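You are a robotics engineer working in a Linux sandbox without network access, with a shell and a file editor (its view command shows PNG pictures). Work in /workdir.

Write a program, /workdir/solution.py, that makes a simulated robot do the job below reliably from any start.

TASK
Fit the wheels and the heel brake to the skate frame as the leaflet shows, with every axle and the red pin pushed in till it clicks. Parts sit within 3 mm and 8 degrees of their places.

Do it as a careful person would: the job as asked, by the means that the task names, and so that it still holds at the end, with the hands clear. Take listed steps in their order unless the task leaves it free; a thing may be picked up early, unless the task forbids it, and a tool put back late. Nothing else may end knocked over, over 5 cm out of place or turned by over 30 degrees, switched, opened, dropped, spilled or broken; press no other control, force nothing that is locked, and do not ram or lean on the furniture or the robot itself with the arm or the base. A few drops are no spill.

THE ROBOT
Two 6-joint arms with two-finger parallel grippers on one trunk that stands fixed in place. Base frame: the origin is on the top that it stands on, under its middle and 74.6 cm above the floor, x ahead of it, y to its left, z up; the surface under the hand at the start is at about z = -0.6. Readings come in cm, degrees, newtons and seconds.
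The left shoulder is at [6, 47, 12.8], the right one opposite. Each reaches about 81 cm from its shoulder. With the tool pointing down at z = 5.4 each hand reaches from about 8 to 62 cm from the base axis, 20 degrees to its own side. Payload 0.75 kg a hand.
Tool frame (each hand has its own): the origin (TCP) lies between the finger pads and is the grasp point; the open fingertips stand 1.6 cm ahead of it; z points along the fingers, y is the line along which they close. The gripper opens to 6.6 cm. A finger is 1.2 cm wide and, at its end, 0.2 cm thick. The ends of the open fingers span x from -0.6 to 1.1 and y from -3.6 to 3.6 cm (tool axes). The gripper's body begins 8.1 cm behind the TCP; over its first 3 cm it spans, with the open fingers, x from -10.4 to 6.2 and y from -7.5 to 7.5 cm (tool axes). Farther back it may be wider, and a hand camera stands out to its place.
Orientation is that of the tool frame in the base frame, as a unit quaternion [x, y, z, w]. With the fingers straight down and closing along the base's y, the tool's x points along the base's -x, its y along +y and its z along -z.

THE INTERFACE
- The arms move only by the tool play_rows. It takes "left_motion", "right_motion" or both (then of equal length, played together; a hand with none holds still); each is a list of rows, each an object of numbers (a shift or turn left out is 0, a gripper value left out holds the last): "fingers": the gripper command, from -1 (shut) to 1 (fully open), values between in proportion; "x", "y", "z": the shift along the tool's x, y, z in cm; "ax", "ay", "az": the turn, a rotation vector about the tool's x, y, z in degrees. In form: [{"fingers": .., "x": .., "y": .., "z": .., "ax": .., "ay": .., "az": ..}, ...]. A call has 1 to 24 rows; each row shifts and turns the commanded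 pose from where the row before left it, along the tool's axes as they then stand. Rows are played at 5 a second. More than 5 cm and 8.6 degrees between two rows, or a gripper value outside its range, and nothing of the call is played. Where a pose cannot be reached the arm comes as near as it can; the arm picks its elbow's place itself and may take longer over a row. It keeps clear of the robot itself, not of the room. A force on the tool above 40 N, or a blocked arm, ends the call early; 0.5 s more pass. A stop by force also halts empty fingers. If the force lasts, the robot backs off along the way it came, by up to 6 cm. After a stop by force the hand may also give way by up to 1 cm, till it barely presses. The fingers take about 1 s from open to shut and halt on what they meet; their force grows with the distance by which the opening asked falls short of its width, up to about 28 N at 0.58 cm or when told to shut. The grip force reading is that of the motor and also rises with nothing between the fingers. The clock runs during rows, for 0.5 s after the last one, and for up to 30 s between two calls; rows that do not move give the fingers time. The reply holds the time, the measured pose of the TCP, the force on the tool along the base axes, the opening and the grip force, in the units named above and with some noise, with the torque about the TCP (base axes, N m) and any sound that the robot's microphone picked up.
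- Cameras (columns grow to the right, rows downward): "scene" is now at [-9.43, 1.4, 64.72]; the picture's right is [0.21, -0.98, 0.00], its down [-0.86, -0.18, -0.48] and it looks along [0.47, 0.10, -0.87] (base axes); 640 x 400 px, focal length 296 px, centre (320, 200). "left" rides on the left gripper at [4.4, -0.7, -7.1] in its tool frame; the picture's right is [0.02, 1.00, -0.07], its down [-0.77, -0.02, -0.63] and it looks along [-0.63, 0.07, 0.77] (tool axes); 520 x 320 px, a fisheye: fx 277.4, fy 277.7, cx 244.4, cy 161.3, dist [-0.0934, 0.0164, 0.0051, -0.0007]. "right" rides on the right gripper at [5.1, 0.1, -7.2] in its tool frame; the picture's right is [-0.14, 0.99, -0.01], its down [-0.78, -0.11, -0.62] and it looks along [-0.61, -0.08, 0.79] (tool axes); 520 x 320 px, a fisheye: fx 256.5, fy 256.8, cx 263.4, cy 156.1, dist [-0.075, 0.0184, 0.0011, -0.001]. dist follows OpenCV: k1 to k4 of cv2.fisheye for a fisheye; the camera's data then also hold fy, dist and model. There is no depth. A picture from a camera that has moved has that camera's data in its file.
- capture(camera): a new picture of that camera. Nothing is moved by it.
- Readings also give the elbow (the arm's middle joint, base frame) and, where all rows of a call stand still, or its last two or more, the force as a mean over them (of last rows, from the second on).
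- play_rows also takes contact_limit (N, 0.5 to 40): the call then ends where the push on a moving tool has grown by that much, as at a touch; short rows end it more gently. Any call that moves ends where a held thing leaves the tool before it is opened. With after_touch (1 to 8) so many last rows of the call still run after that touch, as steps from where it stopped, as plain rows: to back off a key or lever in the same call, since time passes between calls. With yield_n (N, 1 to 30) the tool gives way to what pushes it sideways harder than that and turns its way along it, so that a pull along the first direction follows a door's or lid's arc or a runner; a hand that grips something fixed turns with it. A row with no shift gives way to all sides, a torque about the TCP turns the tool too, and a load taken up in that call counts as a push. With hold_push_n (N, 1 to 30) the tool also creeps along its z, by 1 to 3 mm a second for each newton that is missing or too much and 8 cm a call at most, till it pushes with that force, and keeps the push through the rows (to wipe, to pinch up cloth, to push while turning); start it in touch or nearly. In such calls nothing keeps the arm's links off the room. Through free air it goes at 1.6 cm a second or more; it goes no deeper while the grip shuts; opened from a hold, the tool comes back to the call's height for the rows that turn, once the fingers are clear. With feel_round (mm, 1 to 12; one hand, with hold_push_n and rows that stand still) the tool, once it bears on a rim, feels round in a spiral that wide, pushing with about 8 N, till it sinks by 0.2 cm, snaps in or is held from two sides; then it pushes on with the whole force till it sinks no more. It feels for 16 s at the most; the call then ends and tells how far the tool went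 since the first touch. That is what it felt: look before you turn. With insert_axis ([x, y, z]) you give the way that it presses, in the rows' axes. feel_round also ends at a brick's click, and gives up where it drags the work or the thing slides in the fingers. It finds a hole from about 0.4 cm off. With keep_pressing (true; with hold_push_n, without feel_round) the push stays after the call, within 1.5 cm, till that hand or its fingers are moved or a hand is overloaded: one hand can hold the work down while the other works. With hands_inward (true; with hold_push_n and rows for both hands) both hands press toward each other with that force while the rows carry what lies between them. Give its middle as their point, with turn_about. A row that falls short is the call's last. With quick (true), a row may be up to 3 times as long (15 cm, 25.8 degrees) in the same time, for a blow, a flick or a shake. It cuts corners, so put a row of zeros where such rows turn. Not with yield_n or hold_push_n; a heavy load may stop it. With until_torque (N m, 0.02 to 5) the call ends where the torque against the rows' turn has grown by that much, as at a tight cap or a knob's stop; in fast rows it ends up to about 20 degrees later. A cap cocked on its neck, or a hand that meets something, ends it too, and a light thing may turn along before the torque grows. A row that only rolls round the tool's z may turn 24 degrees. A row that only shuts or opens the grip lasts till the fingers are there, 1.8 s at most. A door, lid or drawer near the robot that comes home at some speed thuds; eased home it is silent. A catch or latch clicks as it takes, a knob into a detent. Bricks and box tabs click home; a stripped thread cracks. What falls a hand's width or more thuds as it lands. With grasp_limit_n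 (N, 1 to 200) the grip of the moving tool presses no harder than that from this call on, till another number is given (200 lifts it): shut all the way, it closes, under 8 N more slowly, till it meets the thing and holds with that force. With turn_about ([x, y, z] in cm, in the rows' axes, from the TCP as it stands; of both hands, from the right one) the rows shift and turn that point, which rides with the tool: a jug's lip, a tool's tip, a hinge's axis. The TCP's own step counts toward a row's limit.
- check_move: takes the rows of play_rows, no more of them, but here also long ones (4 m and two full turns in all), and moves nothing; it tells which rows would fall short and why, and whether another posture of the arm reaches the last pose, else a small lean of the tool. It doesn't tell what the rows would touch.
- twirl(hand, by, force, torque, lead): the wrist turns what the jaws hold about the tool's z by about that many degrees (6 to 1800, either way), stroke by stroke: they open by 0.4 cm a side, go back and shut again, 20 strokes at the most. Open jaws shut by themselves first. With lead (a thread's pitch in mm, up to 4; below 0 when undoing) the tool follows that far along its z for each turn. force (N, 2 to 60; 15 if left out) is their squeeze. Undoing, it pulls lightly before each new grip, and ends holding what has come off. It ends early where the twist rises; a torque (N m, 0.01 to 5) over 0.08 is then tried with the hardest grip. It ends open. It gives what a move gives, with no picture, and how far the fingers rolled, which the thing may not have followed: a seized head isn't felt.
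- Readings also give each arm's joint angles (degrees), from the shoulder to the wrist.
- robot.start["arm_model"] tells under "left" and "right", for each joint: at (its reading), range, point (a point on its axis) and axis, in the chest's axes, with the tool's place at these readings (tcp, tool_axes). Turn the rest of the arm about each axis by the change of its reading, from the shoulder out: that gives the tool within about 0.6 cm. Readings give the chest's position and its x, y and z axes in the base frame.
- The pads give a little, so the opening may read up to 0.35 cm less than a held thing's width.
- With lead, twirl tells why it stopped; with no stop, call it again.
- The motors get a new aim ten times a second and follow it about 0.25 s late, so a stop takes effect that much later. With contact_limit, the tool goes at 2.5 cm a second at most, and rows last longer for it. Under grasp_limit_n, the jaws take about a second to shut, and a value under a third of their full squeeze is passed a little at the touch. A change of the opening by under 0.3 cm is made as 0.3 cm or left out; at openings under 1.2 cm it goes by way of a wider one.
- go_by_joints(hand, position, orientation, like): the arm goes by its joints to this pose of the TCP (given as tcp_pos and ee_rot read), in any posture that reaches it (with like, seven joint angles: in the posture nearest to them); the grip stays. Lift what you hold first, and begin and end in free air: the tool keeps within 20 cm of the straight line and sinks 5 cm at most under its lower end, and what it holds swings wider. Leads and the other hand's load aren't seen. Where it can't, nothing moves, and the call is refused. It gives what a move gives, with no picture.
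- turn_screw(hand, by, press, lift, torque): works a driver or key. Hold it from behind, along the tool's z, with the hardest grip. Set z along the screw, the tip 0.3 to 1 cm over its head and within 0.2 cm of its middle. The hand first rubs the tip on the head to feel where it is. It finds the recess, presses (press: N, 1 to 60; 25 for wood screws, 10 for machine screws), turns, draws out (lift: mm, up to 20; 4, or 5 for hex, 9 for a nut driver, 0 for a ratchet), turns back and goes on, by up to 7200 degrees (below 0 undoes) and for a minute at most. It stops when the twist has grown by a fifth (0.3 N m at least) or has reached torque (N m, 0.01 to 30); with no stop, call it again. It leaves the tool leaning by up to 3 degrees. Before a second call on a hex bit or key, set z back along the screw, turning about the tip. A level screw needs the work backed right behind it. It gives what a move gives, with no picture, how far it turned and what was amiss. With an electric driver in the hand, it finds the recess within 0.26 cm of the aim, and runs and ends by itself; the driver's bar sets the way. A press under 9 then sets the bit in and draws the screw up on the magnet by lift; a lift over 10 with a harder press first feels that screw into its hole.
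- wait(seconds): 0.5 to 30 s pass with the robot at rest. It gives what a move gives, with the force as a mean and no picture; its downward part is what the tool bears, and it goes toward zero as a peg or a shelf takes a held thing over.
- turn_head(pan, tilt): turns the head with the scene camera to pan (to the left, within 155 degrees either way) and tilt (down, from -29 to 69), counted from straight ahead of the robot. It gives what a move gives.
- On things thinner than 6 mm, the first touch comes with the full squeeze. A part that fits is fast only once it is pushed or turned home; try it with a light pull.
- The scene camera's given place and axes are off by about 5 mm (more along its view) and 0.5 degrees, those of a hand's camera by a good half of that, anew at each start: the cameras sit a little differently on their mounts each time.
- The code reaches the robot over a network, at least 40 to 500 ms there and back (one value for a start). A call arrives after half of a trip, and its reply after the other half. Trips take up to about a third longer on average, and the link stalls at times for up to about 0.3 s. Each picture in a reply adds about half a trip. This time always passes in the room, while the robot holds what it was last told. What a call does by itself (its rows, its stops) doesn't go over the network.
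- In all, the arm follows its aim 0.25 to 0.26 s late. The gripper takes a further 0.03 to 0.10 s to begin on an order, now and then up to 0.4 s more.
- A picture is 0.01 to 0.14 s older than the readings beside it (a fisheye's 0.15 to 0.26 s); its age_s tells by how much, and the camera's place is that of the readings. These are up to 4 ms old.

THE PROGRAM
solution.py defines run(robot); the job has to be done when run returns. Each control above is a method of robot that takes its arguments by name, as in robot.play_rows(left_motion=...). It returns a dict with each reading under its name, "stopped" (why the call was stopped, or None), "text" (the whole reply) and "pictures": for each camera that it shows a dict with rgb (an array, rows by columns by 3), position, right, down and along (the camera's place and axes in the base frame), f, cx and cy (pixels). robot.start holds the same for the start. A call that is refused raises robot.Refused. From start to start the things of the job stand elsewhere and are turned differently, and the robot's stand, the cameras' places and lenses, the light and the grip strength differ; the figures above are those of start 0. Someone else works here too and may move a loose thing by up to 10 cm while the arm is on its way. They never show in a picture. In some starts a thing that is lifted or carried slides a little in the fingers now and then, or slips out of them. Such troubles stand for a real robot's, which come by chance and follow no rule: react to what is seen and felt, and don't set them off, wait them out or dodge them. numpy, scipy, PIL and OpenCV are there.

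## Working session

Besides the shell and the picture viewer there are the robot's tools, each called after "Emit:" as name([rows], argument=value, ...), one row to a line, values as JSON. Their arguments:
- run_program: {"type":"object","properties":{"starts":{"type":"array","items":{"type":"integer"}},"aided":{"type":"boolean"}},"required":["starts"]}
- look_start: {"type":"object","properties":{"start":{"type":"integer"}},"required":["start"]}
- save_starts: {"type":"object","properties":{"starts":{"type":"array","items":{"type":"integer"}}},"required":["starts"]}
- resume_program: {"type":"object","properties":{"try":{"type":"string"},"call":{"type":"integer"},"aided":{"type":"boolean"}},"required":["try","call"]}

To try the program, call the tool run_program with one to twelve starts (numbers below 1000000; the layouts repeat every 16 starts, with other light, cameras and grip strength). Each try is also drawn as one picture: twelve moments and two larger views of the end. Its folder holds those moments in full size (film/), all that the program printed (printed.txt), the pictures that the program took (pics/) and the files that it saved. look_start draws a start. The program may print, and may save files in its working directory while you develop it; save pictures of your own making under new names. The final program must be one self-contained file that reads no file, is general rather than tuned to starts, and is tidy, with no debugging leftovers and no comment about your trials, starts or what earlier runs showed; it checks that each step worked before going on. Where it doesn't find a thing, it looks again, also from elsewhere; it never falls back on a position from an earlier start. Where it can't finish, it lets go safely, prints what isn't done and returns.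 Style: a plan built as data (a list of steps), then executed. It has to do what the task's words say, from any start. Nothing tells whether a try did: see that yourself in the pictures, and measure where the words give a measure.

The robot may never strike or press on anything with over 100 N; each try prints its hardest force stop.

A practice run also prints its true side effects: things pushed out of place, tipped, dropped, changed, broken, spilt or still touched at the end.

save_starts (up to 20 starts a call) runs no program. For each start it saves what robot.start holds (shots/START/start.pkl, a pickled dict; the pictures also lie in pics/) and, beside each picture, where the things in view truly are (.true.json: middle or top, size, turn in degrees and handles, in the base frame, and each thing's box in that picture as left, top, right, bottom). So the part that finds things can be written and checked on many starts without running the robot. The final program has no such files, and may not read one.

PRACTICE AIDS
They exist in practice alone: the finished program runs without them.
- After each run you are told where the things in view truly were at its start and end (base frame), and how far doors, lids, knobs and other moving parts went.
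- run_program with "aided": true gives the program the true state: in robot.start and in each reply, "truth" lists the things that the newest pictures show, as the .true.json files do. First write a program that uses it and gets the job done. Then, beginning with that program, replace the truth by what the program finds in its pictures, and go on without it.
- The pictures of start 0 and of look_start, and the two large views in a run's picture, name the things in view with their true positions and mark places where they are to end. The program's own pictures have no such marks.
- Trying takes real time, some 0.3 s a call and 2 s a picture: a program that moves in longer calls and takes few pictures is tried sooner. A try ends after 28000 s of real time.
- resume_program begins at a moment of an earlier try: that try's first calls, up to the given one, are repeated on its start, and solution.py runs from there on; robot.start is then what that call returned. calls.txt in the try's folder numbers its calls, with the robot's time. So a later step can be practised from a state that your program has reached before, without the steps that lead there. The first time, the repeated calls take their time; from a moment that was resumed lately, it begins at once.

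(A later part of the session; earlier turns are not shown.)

View /tmp/a.png

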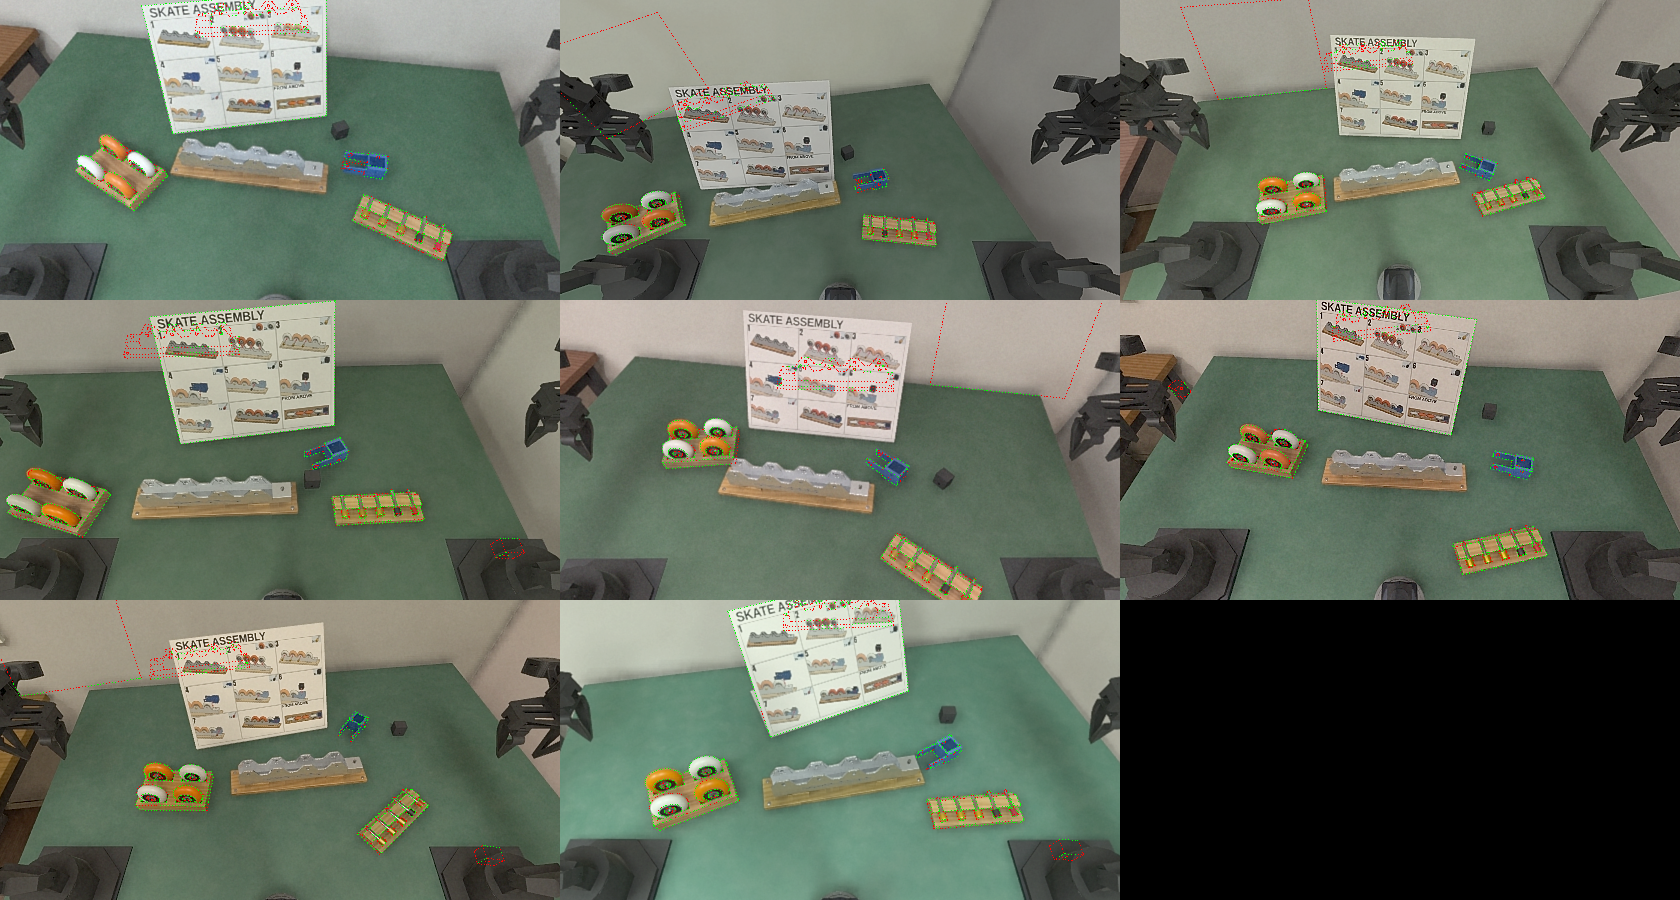

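```bash
cd /workdir; ls; wc -l src/*.py dev/*; cat dev/build.sh
```

```text
__pycache__
dev
pics
runs
shots
solution.py
src
start0
       82 src/a_geom.py
      170 src/b_shapes.py
       98 src/c_models.py
      311 src/d_vision.py
      159 src/e_things.py
      206 src/f_arm.py
       60 src/g_calibration.py
      226 src/h_bench.py
      236 src/i_job.py
      682 dev/D.pkl
   345985 dev/V.pkl
       13 dev/acc.py
       38 dev/ba0.py
       91 dev/base0.py
        3 dev/build.sh
       44 dev/e1.py
       20 dev/e2.py
       46 dev/e3.py
       35 dev/e4.py
       26 dev/e5.py
       15 dev/e6.py
       34 dev/errfit.py
       30 dev/fake.py
        1 dev/frames.py
       75 dev/hook.py
       14 dev/mont.py
       43 dev/pm.py
      722 dev/scene1.pkl
      892 dev/scene10.pkl
     1917 dev/scene4.pkl
     3095 dev/scene6.pkl
     4839 dev/scene8.pkl
        9 dev/show.py
       74 dev/tools.py
   360291 total
#!/bin/sh
# build.sh [final]: joins src/*.py into solution.py (with the tracing hook unless final)
cd /workdir; if [ "$1" = final ]; then cat src/*.py > solution.py; else cat src/*.py dev/hook.py $1 > solution.py; fi; python -m py_compile solution.py
```

```bash
cd /workdir; cat src/a_geom.py src/b_shapes.py src/c_models.py
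```

```text
"""Fits the wheels and the heel brake to an inline skate's frame.

Lengths are in cm, angles in degrees, poses are 4 x 4 matrices in the base frame.
"""
import itertools
from functools import cached_property

import cv2
import numpy as np
from scipy.optimize import linear_sum_assignment
from scipy.spatial import ConvexHull, cKDTree
from scipy.spatial.transform import Rotation

# ---------------------------------------------------------------- geometry

X, Y, Z = np.eye(3)
ORIGIN = np.zeros(3)
SAME = np.eye(4)
inv = np.linalg.inv
norm = np.linalg.norm


def unit(v):
    return v / np.maximum(norm(v, axis=-1, keepdims=True), 1e-9)


def pose(rotation, position):
    result = np.eye(4)
    result[:3, :3], result[:3, 3] = rotation, position
    return result


def shift(*offset):
    return pose(np.eye(3), np.hstack(offset))


def turn(vector, about=ORIGIN):
    """The turn by a rotation vector about a point."""
    rotation = cv2.Rodrigues(np.radians(vector))[0]
    return pose(rotation, about - rotation @ about)


def carry(frame, points):
    return np.asarray(points) @ frame[:3, :3].T + frame[:3, 3]


def difference(goal, now):
    """The shift and the rotation vector that lead from one pose to another."""
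    spin = Rotation.from_matrix(goal[:3, :3] @ now[:3, :3].T).as_rotvec(degrees=True)
    return np.r_[goal[:3, 3] - now[:3, 3], spin]


def moved(frame, step):
    """A pose after a shift and a turn about its own origin."""
    return shift(step[:3]) @ turn(step[3:], frame[:3, 3]) @ frame


def standing(position, yaw):
    return shift(position) @ turn(Z * yaw)


def heading(vector):
    return np.degrees(np.arctan2(vector[1], vector[0]))


def grid(xs, ys, zs):
    return np.array(list(itertools.product(*map(np.atleast_1d, (xs, ys, zs)))), float)


def angle_between(one, other):
    return np.degrees(np.arccos(np.clip(unit(one) @ unit(other), -1, 1)))


def leeway(frame, shifts, turns):
    """Twists, one standard deviation long, along and about the axes of a pose."""
    axes, point = frame[:3, :3].T, frame[:3, 3]
    spins = axes * np.radians(np.broadcast_to(turns, 3))[:, None]
    twists = np.block([[axes * np.broadcast_to(shifts, 3)[:, None], np.zeros((3, 3))],
                       [np.cross(point, spins), spins]])
    return twists[twists.any(axis=1)]


# ---------------------------------------------------------------- shapes

PALE, GREEN, WOOD, ORANGE, GOLD, RED, BLUE, DARK = 2 ** np.arange(8, dtype=np.uint8)


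class Solid:
    """A convex body: its corners, the planes that bound it, and the colours that it may show in."""

    def __init__(self, corners, planes=None, colours=DARK):
        self.corners, self.colours = np.asarray(corners, float), colours
        self.planes = np.unique(ConvexHull(corners).equations.round(5) + 0.0, axis=0) if planes is None else planes

    def met(self, eye, sights):
        """Which of the lines of sight meet it, and at what distance."""
        middle = self.corners.mean(axis=0) - eye
        radius = norm(self.corners - eye - middle, axis=1).max()
        near = np.flatnonzero(middle @ middle - (sights @ middle) ** 2 < radius ** 2)
        slope = sights[near] @ self.planes[:, :3].T + 1e-12
        crossing = -(self.planes[:, :3] @ eye + self.planes[:, 3]) / slope
        enters = np.where(slope < 0, crossing, 0).max(axis=1, initial=0)
        meets = enters < np.where(slope > 0, crossing, np.inf).min(axis=1, initial=np.inf)
        return near[meets], enters[meets]


class Shape:
    """Solids that hide what is behind them, and sample points that show as edges.

    A sample is a point, its outward normal and the direction of its edge. On a curved
    surface that direction is zero: such a sample shows only where it is on the outline.
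    """

    def __init__(self, samples=(), solids=()):
        self.samples = np.reshape(samples, (-1, 3, 3))
        self.solids = list(solids)

    def __add__(self, other):
        return Shape(np.vstack([self.samples, other.samples]), self.solids + other.solids)

    def at(self, frame):
        samples = self.samples @ frame[:3, :3].T
        samples[:, 0] += frame[:3, 3]
        back = inv(frame)
        return Shape(samples, [Solid(carry(frame, solid.corners), solid.planes @ back, solid.colours)
                               for solid in self.solids])

    def painted(self, colours):
        return Shape(self.samples, [Solid(solid.corners, solid.planes, colours) for solid in self.solids])

    def bulk(self):
        return Shape(solids=self.solids)

    def contains(self, points):
        inside = np.zeros(len(points), bool)
        for solid in self.solids:
            inside |= (points @ solid.planes[:, :3].T + solid.planes[:, 3] < 0).all(axis=1)
        return inside

    def welded(self):
        """The shape without the seams where its solids meet."""
        point, normal, along = self.samples.transpose(1, 0, 2)
        side = np.cross(normal, along)
        seam = np.zeros(len(point), bool)
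        for sign in (-1, 1):
            seam |= self.contains(point + 0.02 * sign * side + 0.002 * normal)
        return Shape(self.samples[~seam], self.solids)

    def hides(self, points, eye):
        hidden = np.zeros(len(points), bool)
        sights, distances = unit(points - eye), norm(points - eye, axis=1)
        for solid in self.solids:
            lines, enters = solid.met(eye, sights)
            hidden[lines] |= enters < distances[lines]
        return hidden

    @cached_property
    def corners(self):
        return np.vstack([solid.corners for solid in self.solids])

    @cached_property
    def middle(self):
        return (self.corners.min(axis=0) + self.corners.max(axis=0)) / 2

    @cached_property
    def skin(self):
        """Points spread evenly over the outside, with their normals and colours."""
        hulls = [ConvexHull(solid.corners) for solid in self.solids]
        triangles = np.vstack([hull.points[hull.simplices] for hull in hulls])
        normals = np.vstack([hull.equations[:, :3] for hull in hulls])
        colours = np.repeat([solid.colours for solid in self.solids], [hull.nsimplex for hull in hulls])
        areas = norm(np.cross(*np.diff(triangles, axis=1).transpose(1, 0, 2)), axis=1)
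        random = np.random.default_rng(0)
        faces = random.choice(len(areas), 4000, p=areas / areas.sum())
        points = np.einsum("ij,ijk->ik", random.dirichlet([1, 1, 1], len(faces)), triangles[faces])
        apart = np.where(self.contains(points + 0.01 * normals[faces]), 0, np.inf)
        chosen = []
        for _ in range(160):
            chosen.append(np.argmax(apart))
            apart = np.minimum(apart, norm(points - points[chosen[-1]], axis=1))
        return points[chosen], normals[faces[chosen]], colours[faces[chosen]]


def polyhedron(points, spacing=0.15):
    points = np.asarray(points, float)
    hull = ConvexHull(points)
    samples = []
    for face, neighbours in enumerate(hull.neighbors):
        for other in neighbours[neighbours > face]:
            one, two = hull.equations[[face, other], :3]
            if one @ two < 0.9:
                a, b = points[np.intersect1d(hull.simplices[face], hull.simplices[other])]
                count = int(norm(b - a) / spacing) + 1
                places = a + np.outer((np.arange(count) + 0.5) / count, b - a)
                samples.append(np.stack(np.broadcast_arrays(places, unit(one + two), unit(b - a)), 1))
    return Shape(np.vstack(samples), [Solid(points)])


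def box(xs, ys, zs):
    return polyhedron(grid(xs, ys, zs))


def plate(xs, outline):
    return polyhedron([(x, y, z) for x in xs for y, z in outline])


def spokes(count):
    angles = np.arange(count) * 2 * np.pi / count
    return np.c_[np.zeros(count), np.cos(angles), np.sin(angles)]


def ring(x, radius, normal, sharp=True):
    """Samples on a circle round the x axis; the normal is given as (axial, radial)."""
    out = spokes(max(24, int(radius * 40)) if sharp else 48)
    return Shape(np.stack([x * X + radius * out, unit(normal[0] * X + normal[1] * out),
                           np.cross(X, out) * sharp], 1))


def hole(x, y, z, radius, facing):
    return ring(x, radius, (facing, 0)).at(shift(0, y, z))


def lathed(profile):
    """A solid round the x axis, given by pairs of x and radius."""
    return Shape(solids=[Solid(np.vstack([x * X + radius * spokes(20) for x, radius in profile]))])


def rod(start, end, radius):
    around = radius * spokes(12) @ np.linalg.svd([end - start])[2]
    return Shape(solids=[Solid(np.vstack([start + around, end + around]))])


def cone(x0, r0, x1, r1, rims=(True, True)):
    """A piece of a cone or cylinder along x."""
    shape = lathed([(x0, r0), (x1, r1)])
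    count = int((x1 - x0) / 0.15) + 1
    for part in (np.arange(count) + 0.5) / count:
        shape += ring(x0 + part * (x1 - x0), r0 + part * (r1 - r0), (r0 - r1, x1 - x0), False)
    for x, radius, facing in itertools.compress([(x0, r0, -1), (x1, r1, 1)], rims):
        shape += ring(x, radius, (facing, 1))
    return shape


def join(shapes):
    return sum(shapes, Shape())


UPRIGHT = turn(-90 * Y)
MIRROR_X = np.diag([-1.0, 1, 1, 1])
MIRROR_Y = np.diag([1.0, -1, 1, 1])


# ---------------------------------------------------------------- the things
# Each thing has x along the axles, y towards the skate's toe and z up.

AXLE_HEIGHT = 6.57
AXLE_PLACES = (11.7, 3.9, -3.9, -11.7)
FRAME_SIDE = 1.95
HOLDER_SIDE = 2.3
HOLDER_REACH = 6.53
HOLDER_SEAT = shift(0, AXLE_PLACES[3] - HOLDER_REACH, 4.5)
POCKET_FLOOR = 1.56
POCKET_RIM = 3.68
PIN_HEIGHT = 2.72
HEAD_LENGTH = 1.58


def frame_shape():
    xs, valley, top = (1.54, 1.94), AXLE_HEIGHT - 1.1, AXLE_HEIGHT + 1.1
    wall = plate(xs, [(14.47, 1.95), (14.47, valley), (-14.5, valley), (-15.2, 4.46), (-15.2, 1.95)])
    wall += join(plate(xs, [(y + 2.82, valley), (y + 1.22, top), (y - 1.22, top), (y - 2.82, valley)])
                 for y in AXLE_PLACES)
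    channel = (wall + wall.at(MIRROR_X) + box((-1.54, 1.54), (14.47, -15.2), (1.95, 2.38))).welded()
    holes = join(hole(x, y, AXLE_HEIGHT, 0.44, facing) for y in AXLE_PLACES for x, facing in zip(xs, (-1, 1)))
    heel = box((-1.93, 1.93), (-15.2, -19.44), (1.98, 4.46))
    peg = cone(4.46, 0.4, 5.39, 0.4, (False, False)) + cone(5.39, 0.4, 5.71, 0.18, (False, True))
    board = box((-3.94, 3.94), (16.83, -20.83), (0, 1.26)).painted(WOOD)
    screws = join(hole(1.29, y, x, 0.42, 1).at(UPRIGHT) for x in (-2.98, 2.98) for y in (15.75, -19.76))
    metal = channel + holes + holes.at(MIRROR_X) + heel + peg.at(shift(0, -17.48, 0) @ UPRIGHT)
    return board + screws + metal.painted(PALE)


def wheel_shape(radius, colours):
    angles = np.radians(np.arange(-90, 91, 7.5))
    profile = np.c_[1.19 * np.sin(angles), radius - 1.25 + 1.24 * np.cos(angles), np.sin(angles), np.cos(angles)]
    tyre = join(ring(x, r, normal, False) for x, r, *normal in profile)
    solids = lathed(profile[::4, :2]).painted(colours) + lathed([(x, radius - 1.6) for x in (-1.205, 1.205)])
    hub = ring(1.18, radius - 1.56, (1, 0)) + ring(1.19, 1.1, (1, 0)) + ring(1.5, 0.42, (1, 0))
    return solids + tyre + hub + hub.at(MIRROR_X)


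def pin_shape(head, shaft, length, colours):
    steel = cone(0, shaft, length - 0.35, shaft, (False, False)) + cone(length - 0.35, shaft, length, shaft / 2, (False, True))
    return cone(-HEAD_LENGTH, head, 0, head).painted(colours) + steel.painted(PALE | DARK)


def holder_shape():
    outer, inner, walls = HOLDER_SIDE, 1.55, (POCKET_FLOOR, POCKET_RIM)
    side = box((inner, outer), (-2.25, 2.25), walls) + box((2.0, outer), (2.25, 7.62), (0.93, 3.05))
    end = box((-inner, inner), (1.86, 2.25), walls)
    floor = box((-outer, outer), (-2.25, 2.25), (0, POCKET_FLOOR))
    holes = (hole(outer, HOLDER_REACH, 2.0, 0.48, 1) + hole(2.0, HOLDER_REACH, 2.0, 0.48, -1)
             + hole(outer, 0, PIN_HEIGHT, 0.33, 1) + hole(inner, 0, PIN_HEIGHT, 0.33, -1))
    body = (side + side.at(MIRROR_X) + end + end.at(MIRROR_Y) + floor).welded().painted(BLUE)
    return body + holes + holes.at(MIRROR_X) + hole(POCKET_FLOOR, 0.74, 0, 0.44, 1).at(UPRIGHT)


def pad_shape():
    bore = hole(1.51, 0, 1.14, 0.38, 1)
    return box((-1.51, 1.51), (-1.8, 1.8), (0, 3.8)) + bore + bore.at(MIRROR_X)


REST_SLOTS = [shift(-1.0, y, 1.18) for y in (8, 4, 0, -4, -8)]
RACK_SLOTS = [shift(x, y, 0.56) for x in (-3.39, 3.39) for y in (-4.6, 4.6)]


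def rest_shape():
    grooves = (-10.43, -8, -4, 0, 4, 8, 10.43)
    ridge = join(box((-0.39, 2.41), (a + 0.43, b - 0.43), (1.07, 2.02)) for a, b in zip(grooves, grooves[1:]))
    return (box((-3.5, 3.5), (-10, 10), (0, 1.07)) + ridge).painted(WOOD)


def rack_shape():
    slot = Shape(box((-1.26, 1.26), (-3.44, 3.44), (2.0, 2.5)).samples)
    return box((-5.6, 5.6), (-9, 9), (0, 2.5)).painted(WOOD) + join(slot.at(shift(place[:2, 3], 0)) for place in RACK_SLOTS)


def leaflet_shape():
    corners = [(x + back, y, z) for x, z in ((0, 0.3), (15.0, 26.3)) for y in (-21, 21) for back in (0, 0.2)]
    return polyhedron(corners).painted(~GREEN)


def finger_shape():
    """One finger in the tool frame, its inner face at y = 0; only its outline counts as edges."""
    tip = [(x, y, 1.68) for x in (0.79, -0.21) for y in (0.01, 0.19)]
    blade = polyhedron(tip + [(2.0, 0.59, -4), (-2.29, 0.59, -4), (1.91, 2.71, -4), (-2.29, 2.71, -4)])
    (_, _, z), (nx, ny, nz), _ = blade.samples.transpose(1, 2, 0)
    outline = (z > -3.5) & (((nx < -0.5) & (ny < -0.5)) | ((nx > 0.5) & (ny > 0.4)) | (nz > 0.6))
    knuckle = [(x, y, z) for y in (0.7, 3.2) for x, z in ((2.0, -3.7), (-2.29, -4), (2.0, -8), (-3.7, -8))]
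    return Shape(blade.samples[outline], blade.solids + [Solid(knuckle)])


FINGER = finger_shape()


def fingers(gap):
    one = FINGER.at(shift(0, gap / 2, 0))
    return one + one.at(MIRROR_Y)
```

```bash
cd /workdir; cat src/d_vision.py src/e_things.py
```

```text
# ---------------------------------------------------------------- pictures

WORK_AREA = box((-12, 80), (-60, 75), (-10, 30))
TINTS = {PALE: (0, 0), GREEN: (-0.23, -0.1), WOOD: (0.21, -0.35), ORANGE: (0.58, -0.75),
         GOLD: (0.18, -1.0), RED: (0.8, -0.1), BLUE: (-0.4, 0.4)}


def name_colours(rgb):
    """Each pixel's colour, going by the logarithms of red and blue over green."""
    logs = np.log(cv2.GaussianBlur(rgb, (0, 0), 0.8) + 12)
    tint, light = logs[..., ::2] - logs[..., 1:2], logs.mean(axis=2)
    some, cast = tint[light > 3.4][::7], np.array([0.06, -0.04])
    for _ in range(6):
        cast = np.vstack([cast, some[norm(some - cast, axis=1) < 0.11]]).mean(axis=0)
    nearest = np.argmin([((tint - cast - value) ** 2).sum(axis=2) for value in TINTS.values()], axis=0)
    colours = np.array(list(TINTS))[nearest]
    table = np.median(light[colours == GREEN] if GREEN in colours else light)
    return np.where((colours == PALE) & (light < table - 0.05), DARK, colours)


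def camera_pose(picture):
    axes = np.c_[picture["right"], picture["down"], picture["along"]]
    return pose(Rotation.from_matrix(axes).as_matrix(), picture["position"])


def distinct(ranked, apart, count):
    """The indices of the first few rows that lie well apart."""
    chosen, left = [], np.arange(len(ranked))
    while len(left) and len(chosen) < count:
        chosen.append(left[0])
        left = left[norm(ranked[left] - ranked[left[0]], axis=1) > apart]
    return chosen


class Fit:
    """A pose found in a picture, with the share and the number of its edge samples that were seen."""

    def __init__(self, frame, share=0.0, seen=0, merit=-np.inf, mix=None, spread=None):
        self.pose, self.share, self.seen, self.merit = frame, share, seen, merit
        self.mix, self.spread = mix, spread


class View:
    """A picture with its lens, its pose and the edges in it."""

    BINS = 12

    def __init__(self, picture):
        self.rgb = np.asarray(picture["rgb"], np.float32)
        self.size = np.array(self.rgb.shape[1::-1])
        self.focal = np.array([picture["f"], picture.get("fy", picture["f"])])
        self.centre = np.array([picture["cx"], picture["cy"]]) - 0.5
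        self.fisheye = picture["dist"] if picture.get("model") == "fisheye" else None
        self.pose = camera_pose(picture)
        self.find_edges()
        self.colours = np.pad((name_colours(self.rgb) * self.lit)[1:-1, 1:-1], 1)

    @property
    def eye(self):
        return self.pose[:3, 3]

    def bend(self, angle):
        if self.fisheye is None:
            return np.tan(np.minimum(angle, 1.5))
        angle = np.minimum(angle, 1.5)
        return angle * np.polyval(np.r_[self.fisheye[::-1], 1], angle ** 2)

    def project(self, points):
        local = (points - self.eye) @ self.pose[:3, :3]
        off = norm(local[..., :2], axis=-1, keepdims=True) + 1e-9
        return local[..., :2] / off * self.bend(np.arctan2(off, local[..., 2:])) * self.focal + self.centre

    def rays(self, pixels):
        flat = (np.asarray(pixels) - self.centre) / self.focal
        table = np.linspace(0, 1.4, 600)
        angle = np.interp(norm(flat, axis=-1, keepdims=True), self.bend(table), table)
        return np.concatenate([unit(flat) * np.sin(angle), np.cos(angle)], -1) @ self.pose[:3, :3].T

    def on_level(self, pixels, height):
        rays = self.rays(pixels)
        return self.eye + rays * (height - self.eye[2]) / np.minimum(rays[..., 2:], -1e-3)

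    def shows(self, pixels, margin=3):
        inside = ((pixels >= margin) & (pixels < self.size - 1 - margin)).all(axis=-1)
        return inside & self.sample(self.lit, pixels)

    def sample(self, layer, pixels):
        nearest = np.clip(pixels + 0.5, 0, self.size - 1).astype(int)
        return layer[nearest[..., 1], nearest[..., 0]]

    def coloured(self, shape, frame, screen=Shape()):
        """How far what can be seen of a shape shows in its colours, from 0 to 1."""
        points, normals, colours = shape.skin
        points = carry(frame, points + 0.02 * normals)
        pixels = self.project(points)
        shown = self.shows(pixels) & ~(shape.bulk().at(frame) + screen).hides(points, self.eye)
        weights = shown * np.abs((normals @ frame[:3, :3].T * unit(points - self.eye)).sum(axis=1))
        return weights @ (self.sample(self.colours, pixels) & colours > 0) / max(weights.sum(), 1)

    def find_edges(self):
        """Edge points to a fraction of a pixel, with the direction across each."""
        smooth = cv2.GaussianBlur(self.rgb, (0, 0), 0.8)
        grey = smooth.mean(axis=2)
        tint = cv2.GaussianBlur(smooth - grey[..., None], (0, 0), 0.7)
        layers = np.dstack([grey, tint * 1.2])
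        dx, dy = (cv2.Scharr(layers, -1, *order, scale=1 / 32) for order in ((1, 0), (0, 1)))
        xx, xy, yy = (np.einsum("ijk,ijk->ij", a, b) for a, b in ((dx, dx), (dx, dy), (dy, dy)))
        angle = 0.5 * np.arctan2(2 * xy, xx - yy)
        strength = np.sqrt(0.5 * (xx + yy + np.hypot(xx - yy, 2 * xy)))
        rows, columns = np.indices(grey.shape, np.float32)
        across = np.dstack([np.cos(angle), np.sin(angle)])
        grid = np.dstack([columns, rows])
        ahead, behind = (cv2.remap(strength, grid + sign * across, None, cv2.INTER_LINEAR) for sign in (1, -1))
        self.lit = np.ones(grey.shape, bool)
        if self.fisheye is not None:
            self.lit = norm((grid - self.centre), axis=2) < 0.49 * self.size[0]
        floor = np.median(strength) * 1.8 + 0.012 * grey
        keep = (strength > ahead) & (strength >= behind) & (strength > floor) & self.lit
        _, labels, stats, _ = cv2.connectedComponentsWithStats(keep.astype(np.uint8))
        keep &= stats[labels, cv2.CC_STAT_AREA] >= 5
        offset = 0.5 * (behind - ahead)[keep] / (ahead + behind - 2 * strength)[keep]
        self.edges = grid[keep] + offset[:, None] * across[keep]
        self.angles = angle[keep]
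        self.clarity = np.minimum(strength[keep] / floor[keep] / 2.5, 1)
        self.tree = cKDTree(self.keys(self.edges, self.angles))
        self.distances = None

    @staticmethod
    def keys(pixels, angles):
        return np.c_[pixels, 5 * np.cos(2 * angles), 5 * np.sin(2 * angles)]

    def distance_maps(self):
        """For each direction, how far every pixel is from an edge that runs so."""
        if self.distances is None:
            column, row = np.clip(self.edges.round(), 0, self.size - 1).astype(int).T
            maps = []
            for angle in np.arange(self.BINS) * np.pi / self.BINS:
                alike = np.abs(np.sin(self.angles - angle)) < 0.28
                blank = np.ones(self.lit.shape, np.uint8)
                blank[row[alike], column[alike]] = 0
                far = cv2.distanceTransform(blank, cv2.DIST_L2, 3)
                far[~self.lit] = far[[0, -1]] = far[:, [0, -1]] = 4
                maps.append(np.minimum(far, 50))
            self.distances = np.array(maps)
        return self.distances

    def outline(self, shape, screen, cell=3.0):
        """The samples of a placed shape that show as edges: points and their edges' directions."""
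        point, normal, along = shape.samples.transpose(1, 0, 2)
        sight = unit(point - self.eye)
        curved = ~along.any(axis=1)
        keep = ~curved | (np.abs((normal * sight).sum(axis=1)) < 0.066)
        point, normal, along, sight, curved = (a[keep] for a in (point, normal, along, sight, curved))
        along = np.where(curved[:, None], np.cross(normal, sight), along)
        pixels, angles = self.trace(point, along)
        keep = np.flatnonzero(self.shows(pixels))
        keep = keep[~(shape.bulk() + screen.bulk()).hides(point[keep] + 0.03 * normal[keep], self.eye)]
        cells = np.c_[pixels[keep] // cell, np.round(angles[keep] * 4 / np.pi) % 4] @ [4, 4000, 1]
        keep = keep[np.unique(cells, return_index=True)[1]]
        return point[keep], along[keep]

    def trace(self, points, along):
        pixels = self.project(points)
        run = self.project(points + 0.02 * along) - pixels
        return pixels, np.arctan2(run[:, 0], -run[:, 1])

    def flow(self, points, twists):
        """How far each twist moves each point in the picture."""
        steps = twists[:, None, :3] + np.cross(twists[:, None, 3:], points)
        return (self.project(points + 0.01 * steps) - self.project(points)) / 0.01

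    def search(self, points, along, twists, tries=3):
        """The few mixes of the twists that bring the outline nearest to edges, by annealed sampling."""
        random = np.random.default_rng(0)
        some = random.permutation(len(points))[:220]
        pixels, angles = self.trace(points[some], along[some])
        flow = self.flow(points[some], twists).reshape(len(twists), -1)
        maps = self.distance_maps()
        layer = (np.round(angles * self.BINS / np.pi).astype(int) % self.BINS) * maps[0].size
        spread = flow @ flow.T / len(some)
        reach, scale = np.sqrt(np.trace(spread)), np.linalg.cholesky(spread + 1e-6 * np.eye(len(twists)))
        mixes = 1.2 * random.standard_normal((int(np.clip(150 * reach, 300, 4000)), len(twists)))
        mixes[0] = 0
        for blur in np.geomspace(np.clip(reach / 5, 1.5, 6), 1.2, 7):
            at = (mixes.astype(np.float32) @ flow.astype(np.float32) + pixels.astype(np.float32).ravel() + 0.5).astype(np.int32)
            column, row = np.clip(at[:, ::2], 0, self.size[0] - 1), np.clip(at[:, 1::2], 0, self.size[1] - 1)
            far = maps.ravel()[layer + row * self.size[0] + column] / np.float32(blur)
            merit = (1 / (1 + far * far)).mean(axis=1) - 0.002 * (mixes ** 2).sum(axis=1)
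            ranked = mixes[np.argsort(-merit)[:300]]
            best = ranked[distinct(ranked @ scale, blur, 24)]
            jitter = np.linalg.cholesky(inv(2 * np.eye(len(twists)) + 2.5 * spread / blur ** 2))
            mixes = np.repeat(best, 30, axis=0)
            mixes = np.vstack([best, mixes + random.standard_normal(mixes.shape) @ jitter.T])
        return best[distinct(best @ scale, 2.5, tries)]

    def match(self, points, along):
        """For each sample: the direction across it, the distance to its edge and how far that is trusted."""
        pixels, angles = self.trace(points, along)
        across = np.c_[np.cos(angles), np.sin(angles)]
        far, nearest = self.tree.query(self.keys(pixels, angles))
        miss = ((self.edges[nearest] - pixels) * across).sum(axis=1)
        aside = np.maximum(far ** 2 - miss ** 2, 0)
        return across, miss, self.clarity[nearest] / (1 + (aside / 7) ** 2)

    def fit(self, shape, guess, twists, screen=Shape()):
        """The pose of a shape whose edges match the picture's, within the leeway of the twists."""
        placed = shape.at(guess)
        points, along = self.outline(placed, screen)
        if len(points) < 10:
            return Fit(guess)
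        middle = points.mean(axis=0)

        def motion(mix):
            slide, spin = np.split(mix @ twists, 2)
            return shift(slide + np.cross(spin, middle)) @ turn(np.degrees(spin), middle)

        best = Fit(guess)
        for mix in self.search(points, along, twists):
            for tolerances in ((2.5, 2.0, 1.5, 1.2), (1.2, 1.0, 0.8, 0.8, 0.8)):
                start = motion(mix)
                shown, runs = self.outline(placed.at(start), screen)
                if len(shown) < 10:
                    break
                for tolerance in tolerances:
                    step = motion(mix) @ inv(start)
                    now = carry(step, shown)
                    across, miss, trust = self.match(now, runs @ step[:3, :3].T)
                    slopes = (self.flow(now, twists) * across).sum(axis=2)
                    weighted = slopes * 0.3 * trust / (1 + (miss / tolerance / 1.5) ** 2) ** 2
                    spread = inv(weighted @ slopes.T + np.eye(len(mix)))
                    mix = mix + spread @ (weighted @ miss - mix)
            else:
                seen = (np.minimum(1.5 * trust, 1) * np.exp(-0.5 * (miss / 1.1) ** 2)).sum()
                merit = seen / max(len(shown), 0.8 * len(points)) - 0.002 * mix @ mix
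                if merit > best.merit:
                    best = Fit(motion(mix) @ guess, seen / len(shown), seen, merit, mix, spread)
        return best



class Lookout:
    """Searches a picture for a shape's colours, making little of what the known things account for."""

    def __init__(self, view, screen, level):
        self.view, self.level = view, level
        coarse = np.dstack(np.meshgrid(*(np.arange(0.5, extent, 2) for extent in view.size)))
        sights = view.rays(coarse.reshape(-1, 2))
        known, depth = np.zeros(len(sights), np.uint8), np.full(len(sights), np.inf)
        for solid in screen.solids:
            lines, enters = solid.met(view.eye, sights)
            known[lines] |= solid.colours
            depth[lines] = np.minimum(depth[lines], enters)
        known, self.depth = (layer.reshape(coarse.shape[:2]).repeat(2, 0).repeat(2, 1) for layer in (known, depth))
        self.known = np.bitwise_or.reduce([np.roll(known, step, (0, 1)) for step in itertools.product((-3, 0, 3), repeat=2)])

    def rate(self, shape, turns, middles):
        """The area that shows a shape's colours, less the area that doesn't and such colours round its outline."""
        view, (points, normals, colours) = self.view, shape.skin
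        backs = turns.inv().as_matrix()
        points, normals = (points - shape.middle) @ backs + middles[:, None], normals @ backs
        distances = norm(points - view.eye, axis=2)
        facing = (normals * (view.eye - points)).sum(axis=2) / distances
        rim = (facing < 0.1) & (facing > -0.75)
        outward = unit(normals - facing[..., None] * unit(view.eye - points))
        pixels = view.project(points + (rim * (0.3 + 0.01 * distances))[..., None] * outward)
        match, known = (view.sample(layer, pixels) & colours > 0 for layer in (view.colours, self.known))
        hidden = view.sample(self.depth, pixels) < distances - 0.5
        inner = np.where(match, np.where(known | hidden, 0.2, 1), np.where(hidden, 0, -1))
        evidence = np.where(rim, -0.4 * (match & ~known), inner * np.maximum(facing, 0))
        return (evidence / distances ** 2).mean(axis=1)

    def spot(self, shape, postures, tumbles, count):
        """The likeliest poses: in one of the postures on the table or, if it tumbles, any way on anything."""
        view, random, tries = self.view, np.random.default_rng(0), 3000
        main, (points, _, colours) = shape.solids[0].colours, shape.skin
        points = points - shape.middle
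        size = norm(points.std(axis=0))
        _, blobs, stats, _ = cv2.connectedComponentsWithStats(view.colours & ~self.known & main)
        pixels = np.argwhere(view.colours & main)[:, ::-1]
        pixels = pixels[WORK_AREA.contains(view.on_level(pixels, self.level))]
        if not len(pixels):
            return []
        chances = 1 / np.sqrt(stats[view.sample(blobs, pixels), cv2.CC_STAT_AREA] + 50)
        pixels = random.choice(pixels, tries, p=chances / chances.sum())
        loose = tumbles & (random.random((tries, 1)) < 0.6)
        turns = (Rotation.from_rotvec(random.uniform(-np.pi, np.pi, (tries, 3)) * np.where(loose, 1, Z))
                 * Rotation.from_matrix(random.choice(postures, tries)[:, :3, :3]))
        lifts = loose * random.exponential(2, (tries, 1))
        offsets = turns.apply(random.choice(points[colours == main], tries))
        aims = view.on_level(pixels, self.heights(points, turns) + lifts + offsets[:, 2:]) - offsets
        for jitter in (0.25, 0.18, 0.12, 0.08, 0.05, 0.03, 0):
            heights = self.heights(points, turns) + lifts
            middles = view.eye + (aims - view.eye) * (heights - view.eye[2]) / (aims[:, 2:] - view.eye[2])
            to_table = (view.eye[2] - self.level) / unit(view.eye - middles)[:, 2]
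            scores = self.rate(shape, turns, middles) * to_table ** 2 * (1 - 0.04 * lifts[:, 0])
            ranked = np.argsort(-scores)[:600]
            placed = points @ turns[ranked].inv().as_matrix()
            looks = (placed.transpose(0, 2, 1) @ placed).reshape(-1, 9) / (len(points) * size)
            feet = view.eye + unit(middles - view.eye) * to_table[:, None]
            best = ranked[distinct(np.c_[feet[ranked], looks, 2 * placed.mean(axis=1)], 0.4 * size, 20)]
            kin = np.tile(best, 40)
            noise = jitter * random.standard_normal((len(kin), 7))
            noise[:len(best)] = 0
            loose, aims = loose[kin], middles[kin] + size * noise[:, :3]
            turns = Rotation.from_rotvec(1.5 * noise[:, 3:6] * np.where(loose, 1, Z)) * turns[kin]
            lifts = loose * np.clip(lifts[kin] + 6 * noise[:, 6:], 0, 9)
        return [pose(rotation, aim) @ shift(-shape.middle) for rotation, aim, _ in zip(turns.as_matrix(), aims, best[:count])]

    def heights(self, points, turns):
        return self.level - (turns.as_matrix()[:, 2] @ points.T).min(axis=1, keepdims=True)


# ---------------------------------------------------------------- what is known of each thing

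DOWN = turn(180 * Y)
FINGERTIP = np.array([0.3, 0, 1.4])
HALF_TURNS = [SAME, turn(180 * Z)]
ROLLS = [turn(angle * X) for angle in range(0, 360, 10)]
ON_EACH_FACE = [turn(vector) for vector in (ORIGIN, 90 * X, 180 * Y, 90 * Y, -90 * Y, -90 * X)]


class Thing:
    """A shape, the ways it can lie on a table (the usual one first), and its pose on whatever bears it."""

    postures = [SAME]
    lookalikes = [SAME]
    contents = ()

    def __init__(self, name, shape):
        self.name, self.shape = name, shape
        self.bearer = self.local = None
        self.seen_close = False

    @property
    def pose(self):
        return self.bearer.pose @ self.local

    @property
    def middle(self):
        return carry(self.pose, self.shape.middle)

    @property
    def found(self):
        return self.bearer is not None and (not isinstance(self.bearer, Thing) or self.bearer.found)

    def whole(self):
        """The shape to look for."""
        return self.shape

    def put(self, frame, bearer=None):
        self.bearer = bearer or self.bearer
        self.local = inv(self.bearer.pose) @ frame

    def lying(self, frame, level):
        """The pose, raised or lowered till the thing rests at that level."""
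        return shift(Z * (level - carry(frame, self.shape.corners)[:, 2].min())) @ frame

    def alike(self, frame):
        """The poses that are easily taken for this one."""
        return [frame @ shift(self.shape.middle) @ other @ shift(-self.shape.middle) for other in self.lookalikes]


class Frame(Thing):
    lookalikes = HALF_TURNS


class Stand(Thing):
    """A thing with parts in its slots."""

    lookalikes = HALF_TURNS

    def __init__(self, name, shape, slots, parts):
        super().__init__(name, shape)
        self.slots, self.parts = slots, parts
        for part, slot in zip(parts, slots):
            part.bearer, part.local = self, part.lying(slot, slot[2, 3])

    @property
    def contents(self):
        return [part for part in self.parts if part.bearer is self]

    def whole(self):
        colours = np.bitwise_or.reduce([solid.colours for part in self.parts for solid in part.shape.solids])
        return self.shape + join(part.shape.at(part.local) for part in self.contents).painted(colours)

    def places(self, part):
        return [self.pose @ part.lying(slot, slot[2, 3]) for slot in self.slots]

    def sort(self, view):
        """Tells by their colours which part is in which slot."""
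        shares = [[view.coloured(part.shape, place) for place in self.places(part)] for part in self.contents]
        for part, index in zip(self.contents, linear_sum_assignment(shares, maximize=True)[1]):
            part.put(self.places(part)[index])


class Grip:
    """The tool's pose on a part, the part's width there, and how much less this grip is liked."""

    def __init__(self, point, yaw, pitch, width, cost=0, posture=SAME):
        self.pose = shift(point) @ posture @ turn(yaw * Z) @ turn(-pitch * Y) @ DOWN @ shift(-FINGERTIP)
        self.width, self.cost = width, cost


class Part(Thing):
    """A thing to fit. It comes to its seat along its way: through free air, then through tight places.

    Both are given as distances from the seat. Its twins are the turns that leave it the same.
    """

    way = -Z
    twins = [SAME]
    clicks = False
    clicked = fitted = False


class Wheel(Part):
    postures = [UPRIGHT, SAME]
    twins = [roll @ half for roll in ROLLS for half in HALF_TURNS]
    free, tight = (6.0, 2.4), (1.2, 0)

    def __init__(self, name, colours, radius):
        super().__init__(name, wheel_shape(radius, colours))
        chord = np.sqrt(radius ** 2 - 3.25 ** 2) + 0.55
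        self.grips = [Grip((0, 0, 2.2), 90, 0, 2.38)]
        self.grips += [Grip((0.005 * pitch, 0, chord), 0, pitch, 6.3, 10) for pitch in (-75, -60, -45, 45, 60, 75)]


class Pin(Part):
    postures = [turn(5 * Y)]
    way = X
    twins = ROLLS
    clicks = True
    presses = [roll @ Grip((-2.2, 0, -0.15), 0, pitch, 0).pose for roll in ROLLS for pitch in (30, 45)]

    def __init__(self, name, colours, head, shaft, length):
        super().__init__(name, pin_shape(head, shaft, length, colours))
        self.grips = [Grip((-back, 0, -0.1), 0, pitch, 2 * head, cost) for back, pitch, cost in
                      ((1.2, 0, 3), (1.05, 12, 1.5), (1.0, 25, 0), (1.0, 35, 0.3), (1.0, 45, 1))]
        self.free, self.tight = (length + 2, length + 0.4), (length - 0.7, length - 1.6)


class Holder(Part):
    postures = ON_EACH_FACE[:5]
    lookalikes = [SAME, turn(180 * Y)]
    grips = [Grip((0, 0.8, 2.1), yaw, pitch, 4.6, cost)
             for yaw, cost in ((90, 0), (-90, 4)) for pitch in range(0, 360, 10)]
    grips += [Grip((1.7 * side, 0.8, 1.84), yaw, pitch, 3.68, 0, turn(90 * side * Y))
              for side in (-1, 1) for yaw in (-90, 90) for pitch in (-45, -30, 30, 45)]
    free, tight = (5.6, 2.7), (1.7, 0.6, 0)


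class Pad(Part):
    postures = ON_EACH_FACE
    twins = HALF_TURNS
    lookalikes = [face @ turn(yaw * Z) for face in ON_EACH_FACE for yaw in (0, 90)]
    grips = [Grip((0, 0, 2.9 if abs(pitch) < 70 else 1.6), yaw, pitch, 3.02 if yaw else 3.6)
             for yaw in (0, 90) for pitch in range(-150, 151, 15)]
    free, tight = (4.0, 2.5), (1.5, 0)


def make_rack():
    wheels = [Wheel(*data) for data in [("white wheel", PALE, 3.6), ("orange wheel", ORANGE | GOLD | RED, 3.8)] * 2]
    return Stand("wheel rack", rack_shape(), RACK_SLOTS, wheels)


def make_rest():
    pins = [Pin("gold axle", GOLD | ORANGE, 0.78, 0.37, 4.12) for _ in range(3)]
    pins += [Pin("black axle", DARK, 0.78, 0.37, 4.84), Pin("red pin", RED | ORANGE, 0.67, 0.25, 4.84)]
    return Stand("axle rest", rest_shape(), REST_SLOTS, pins)
```

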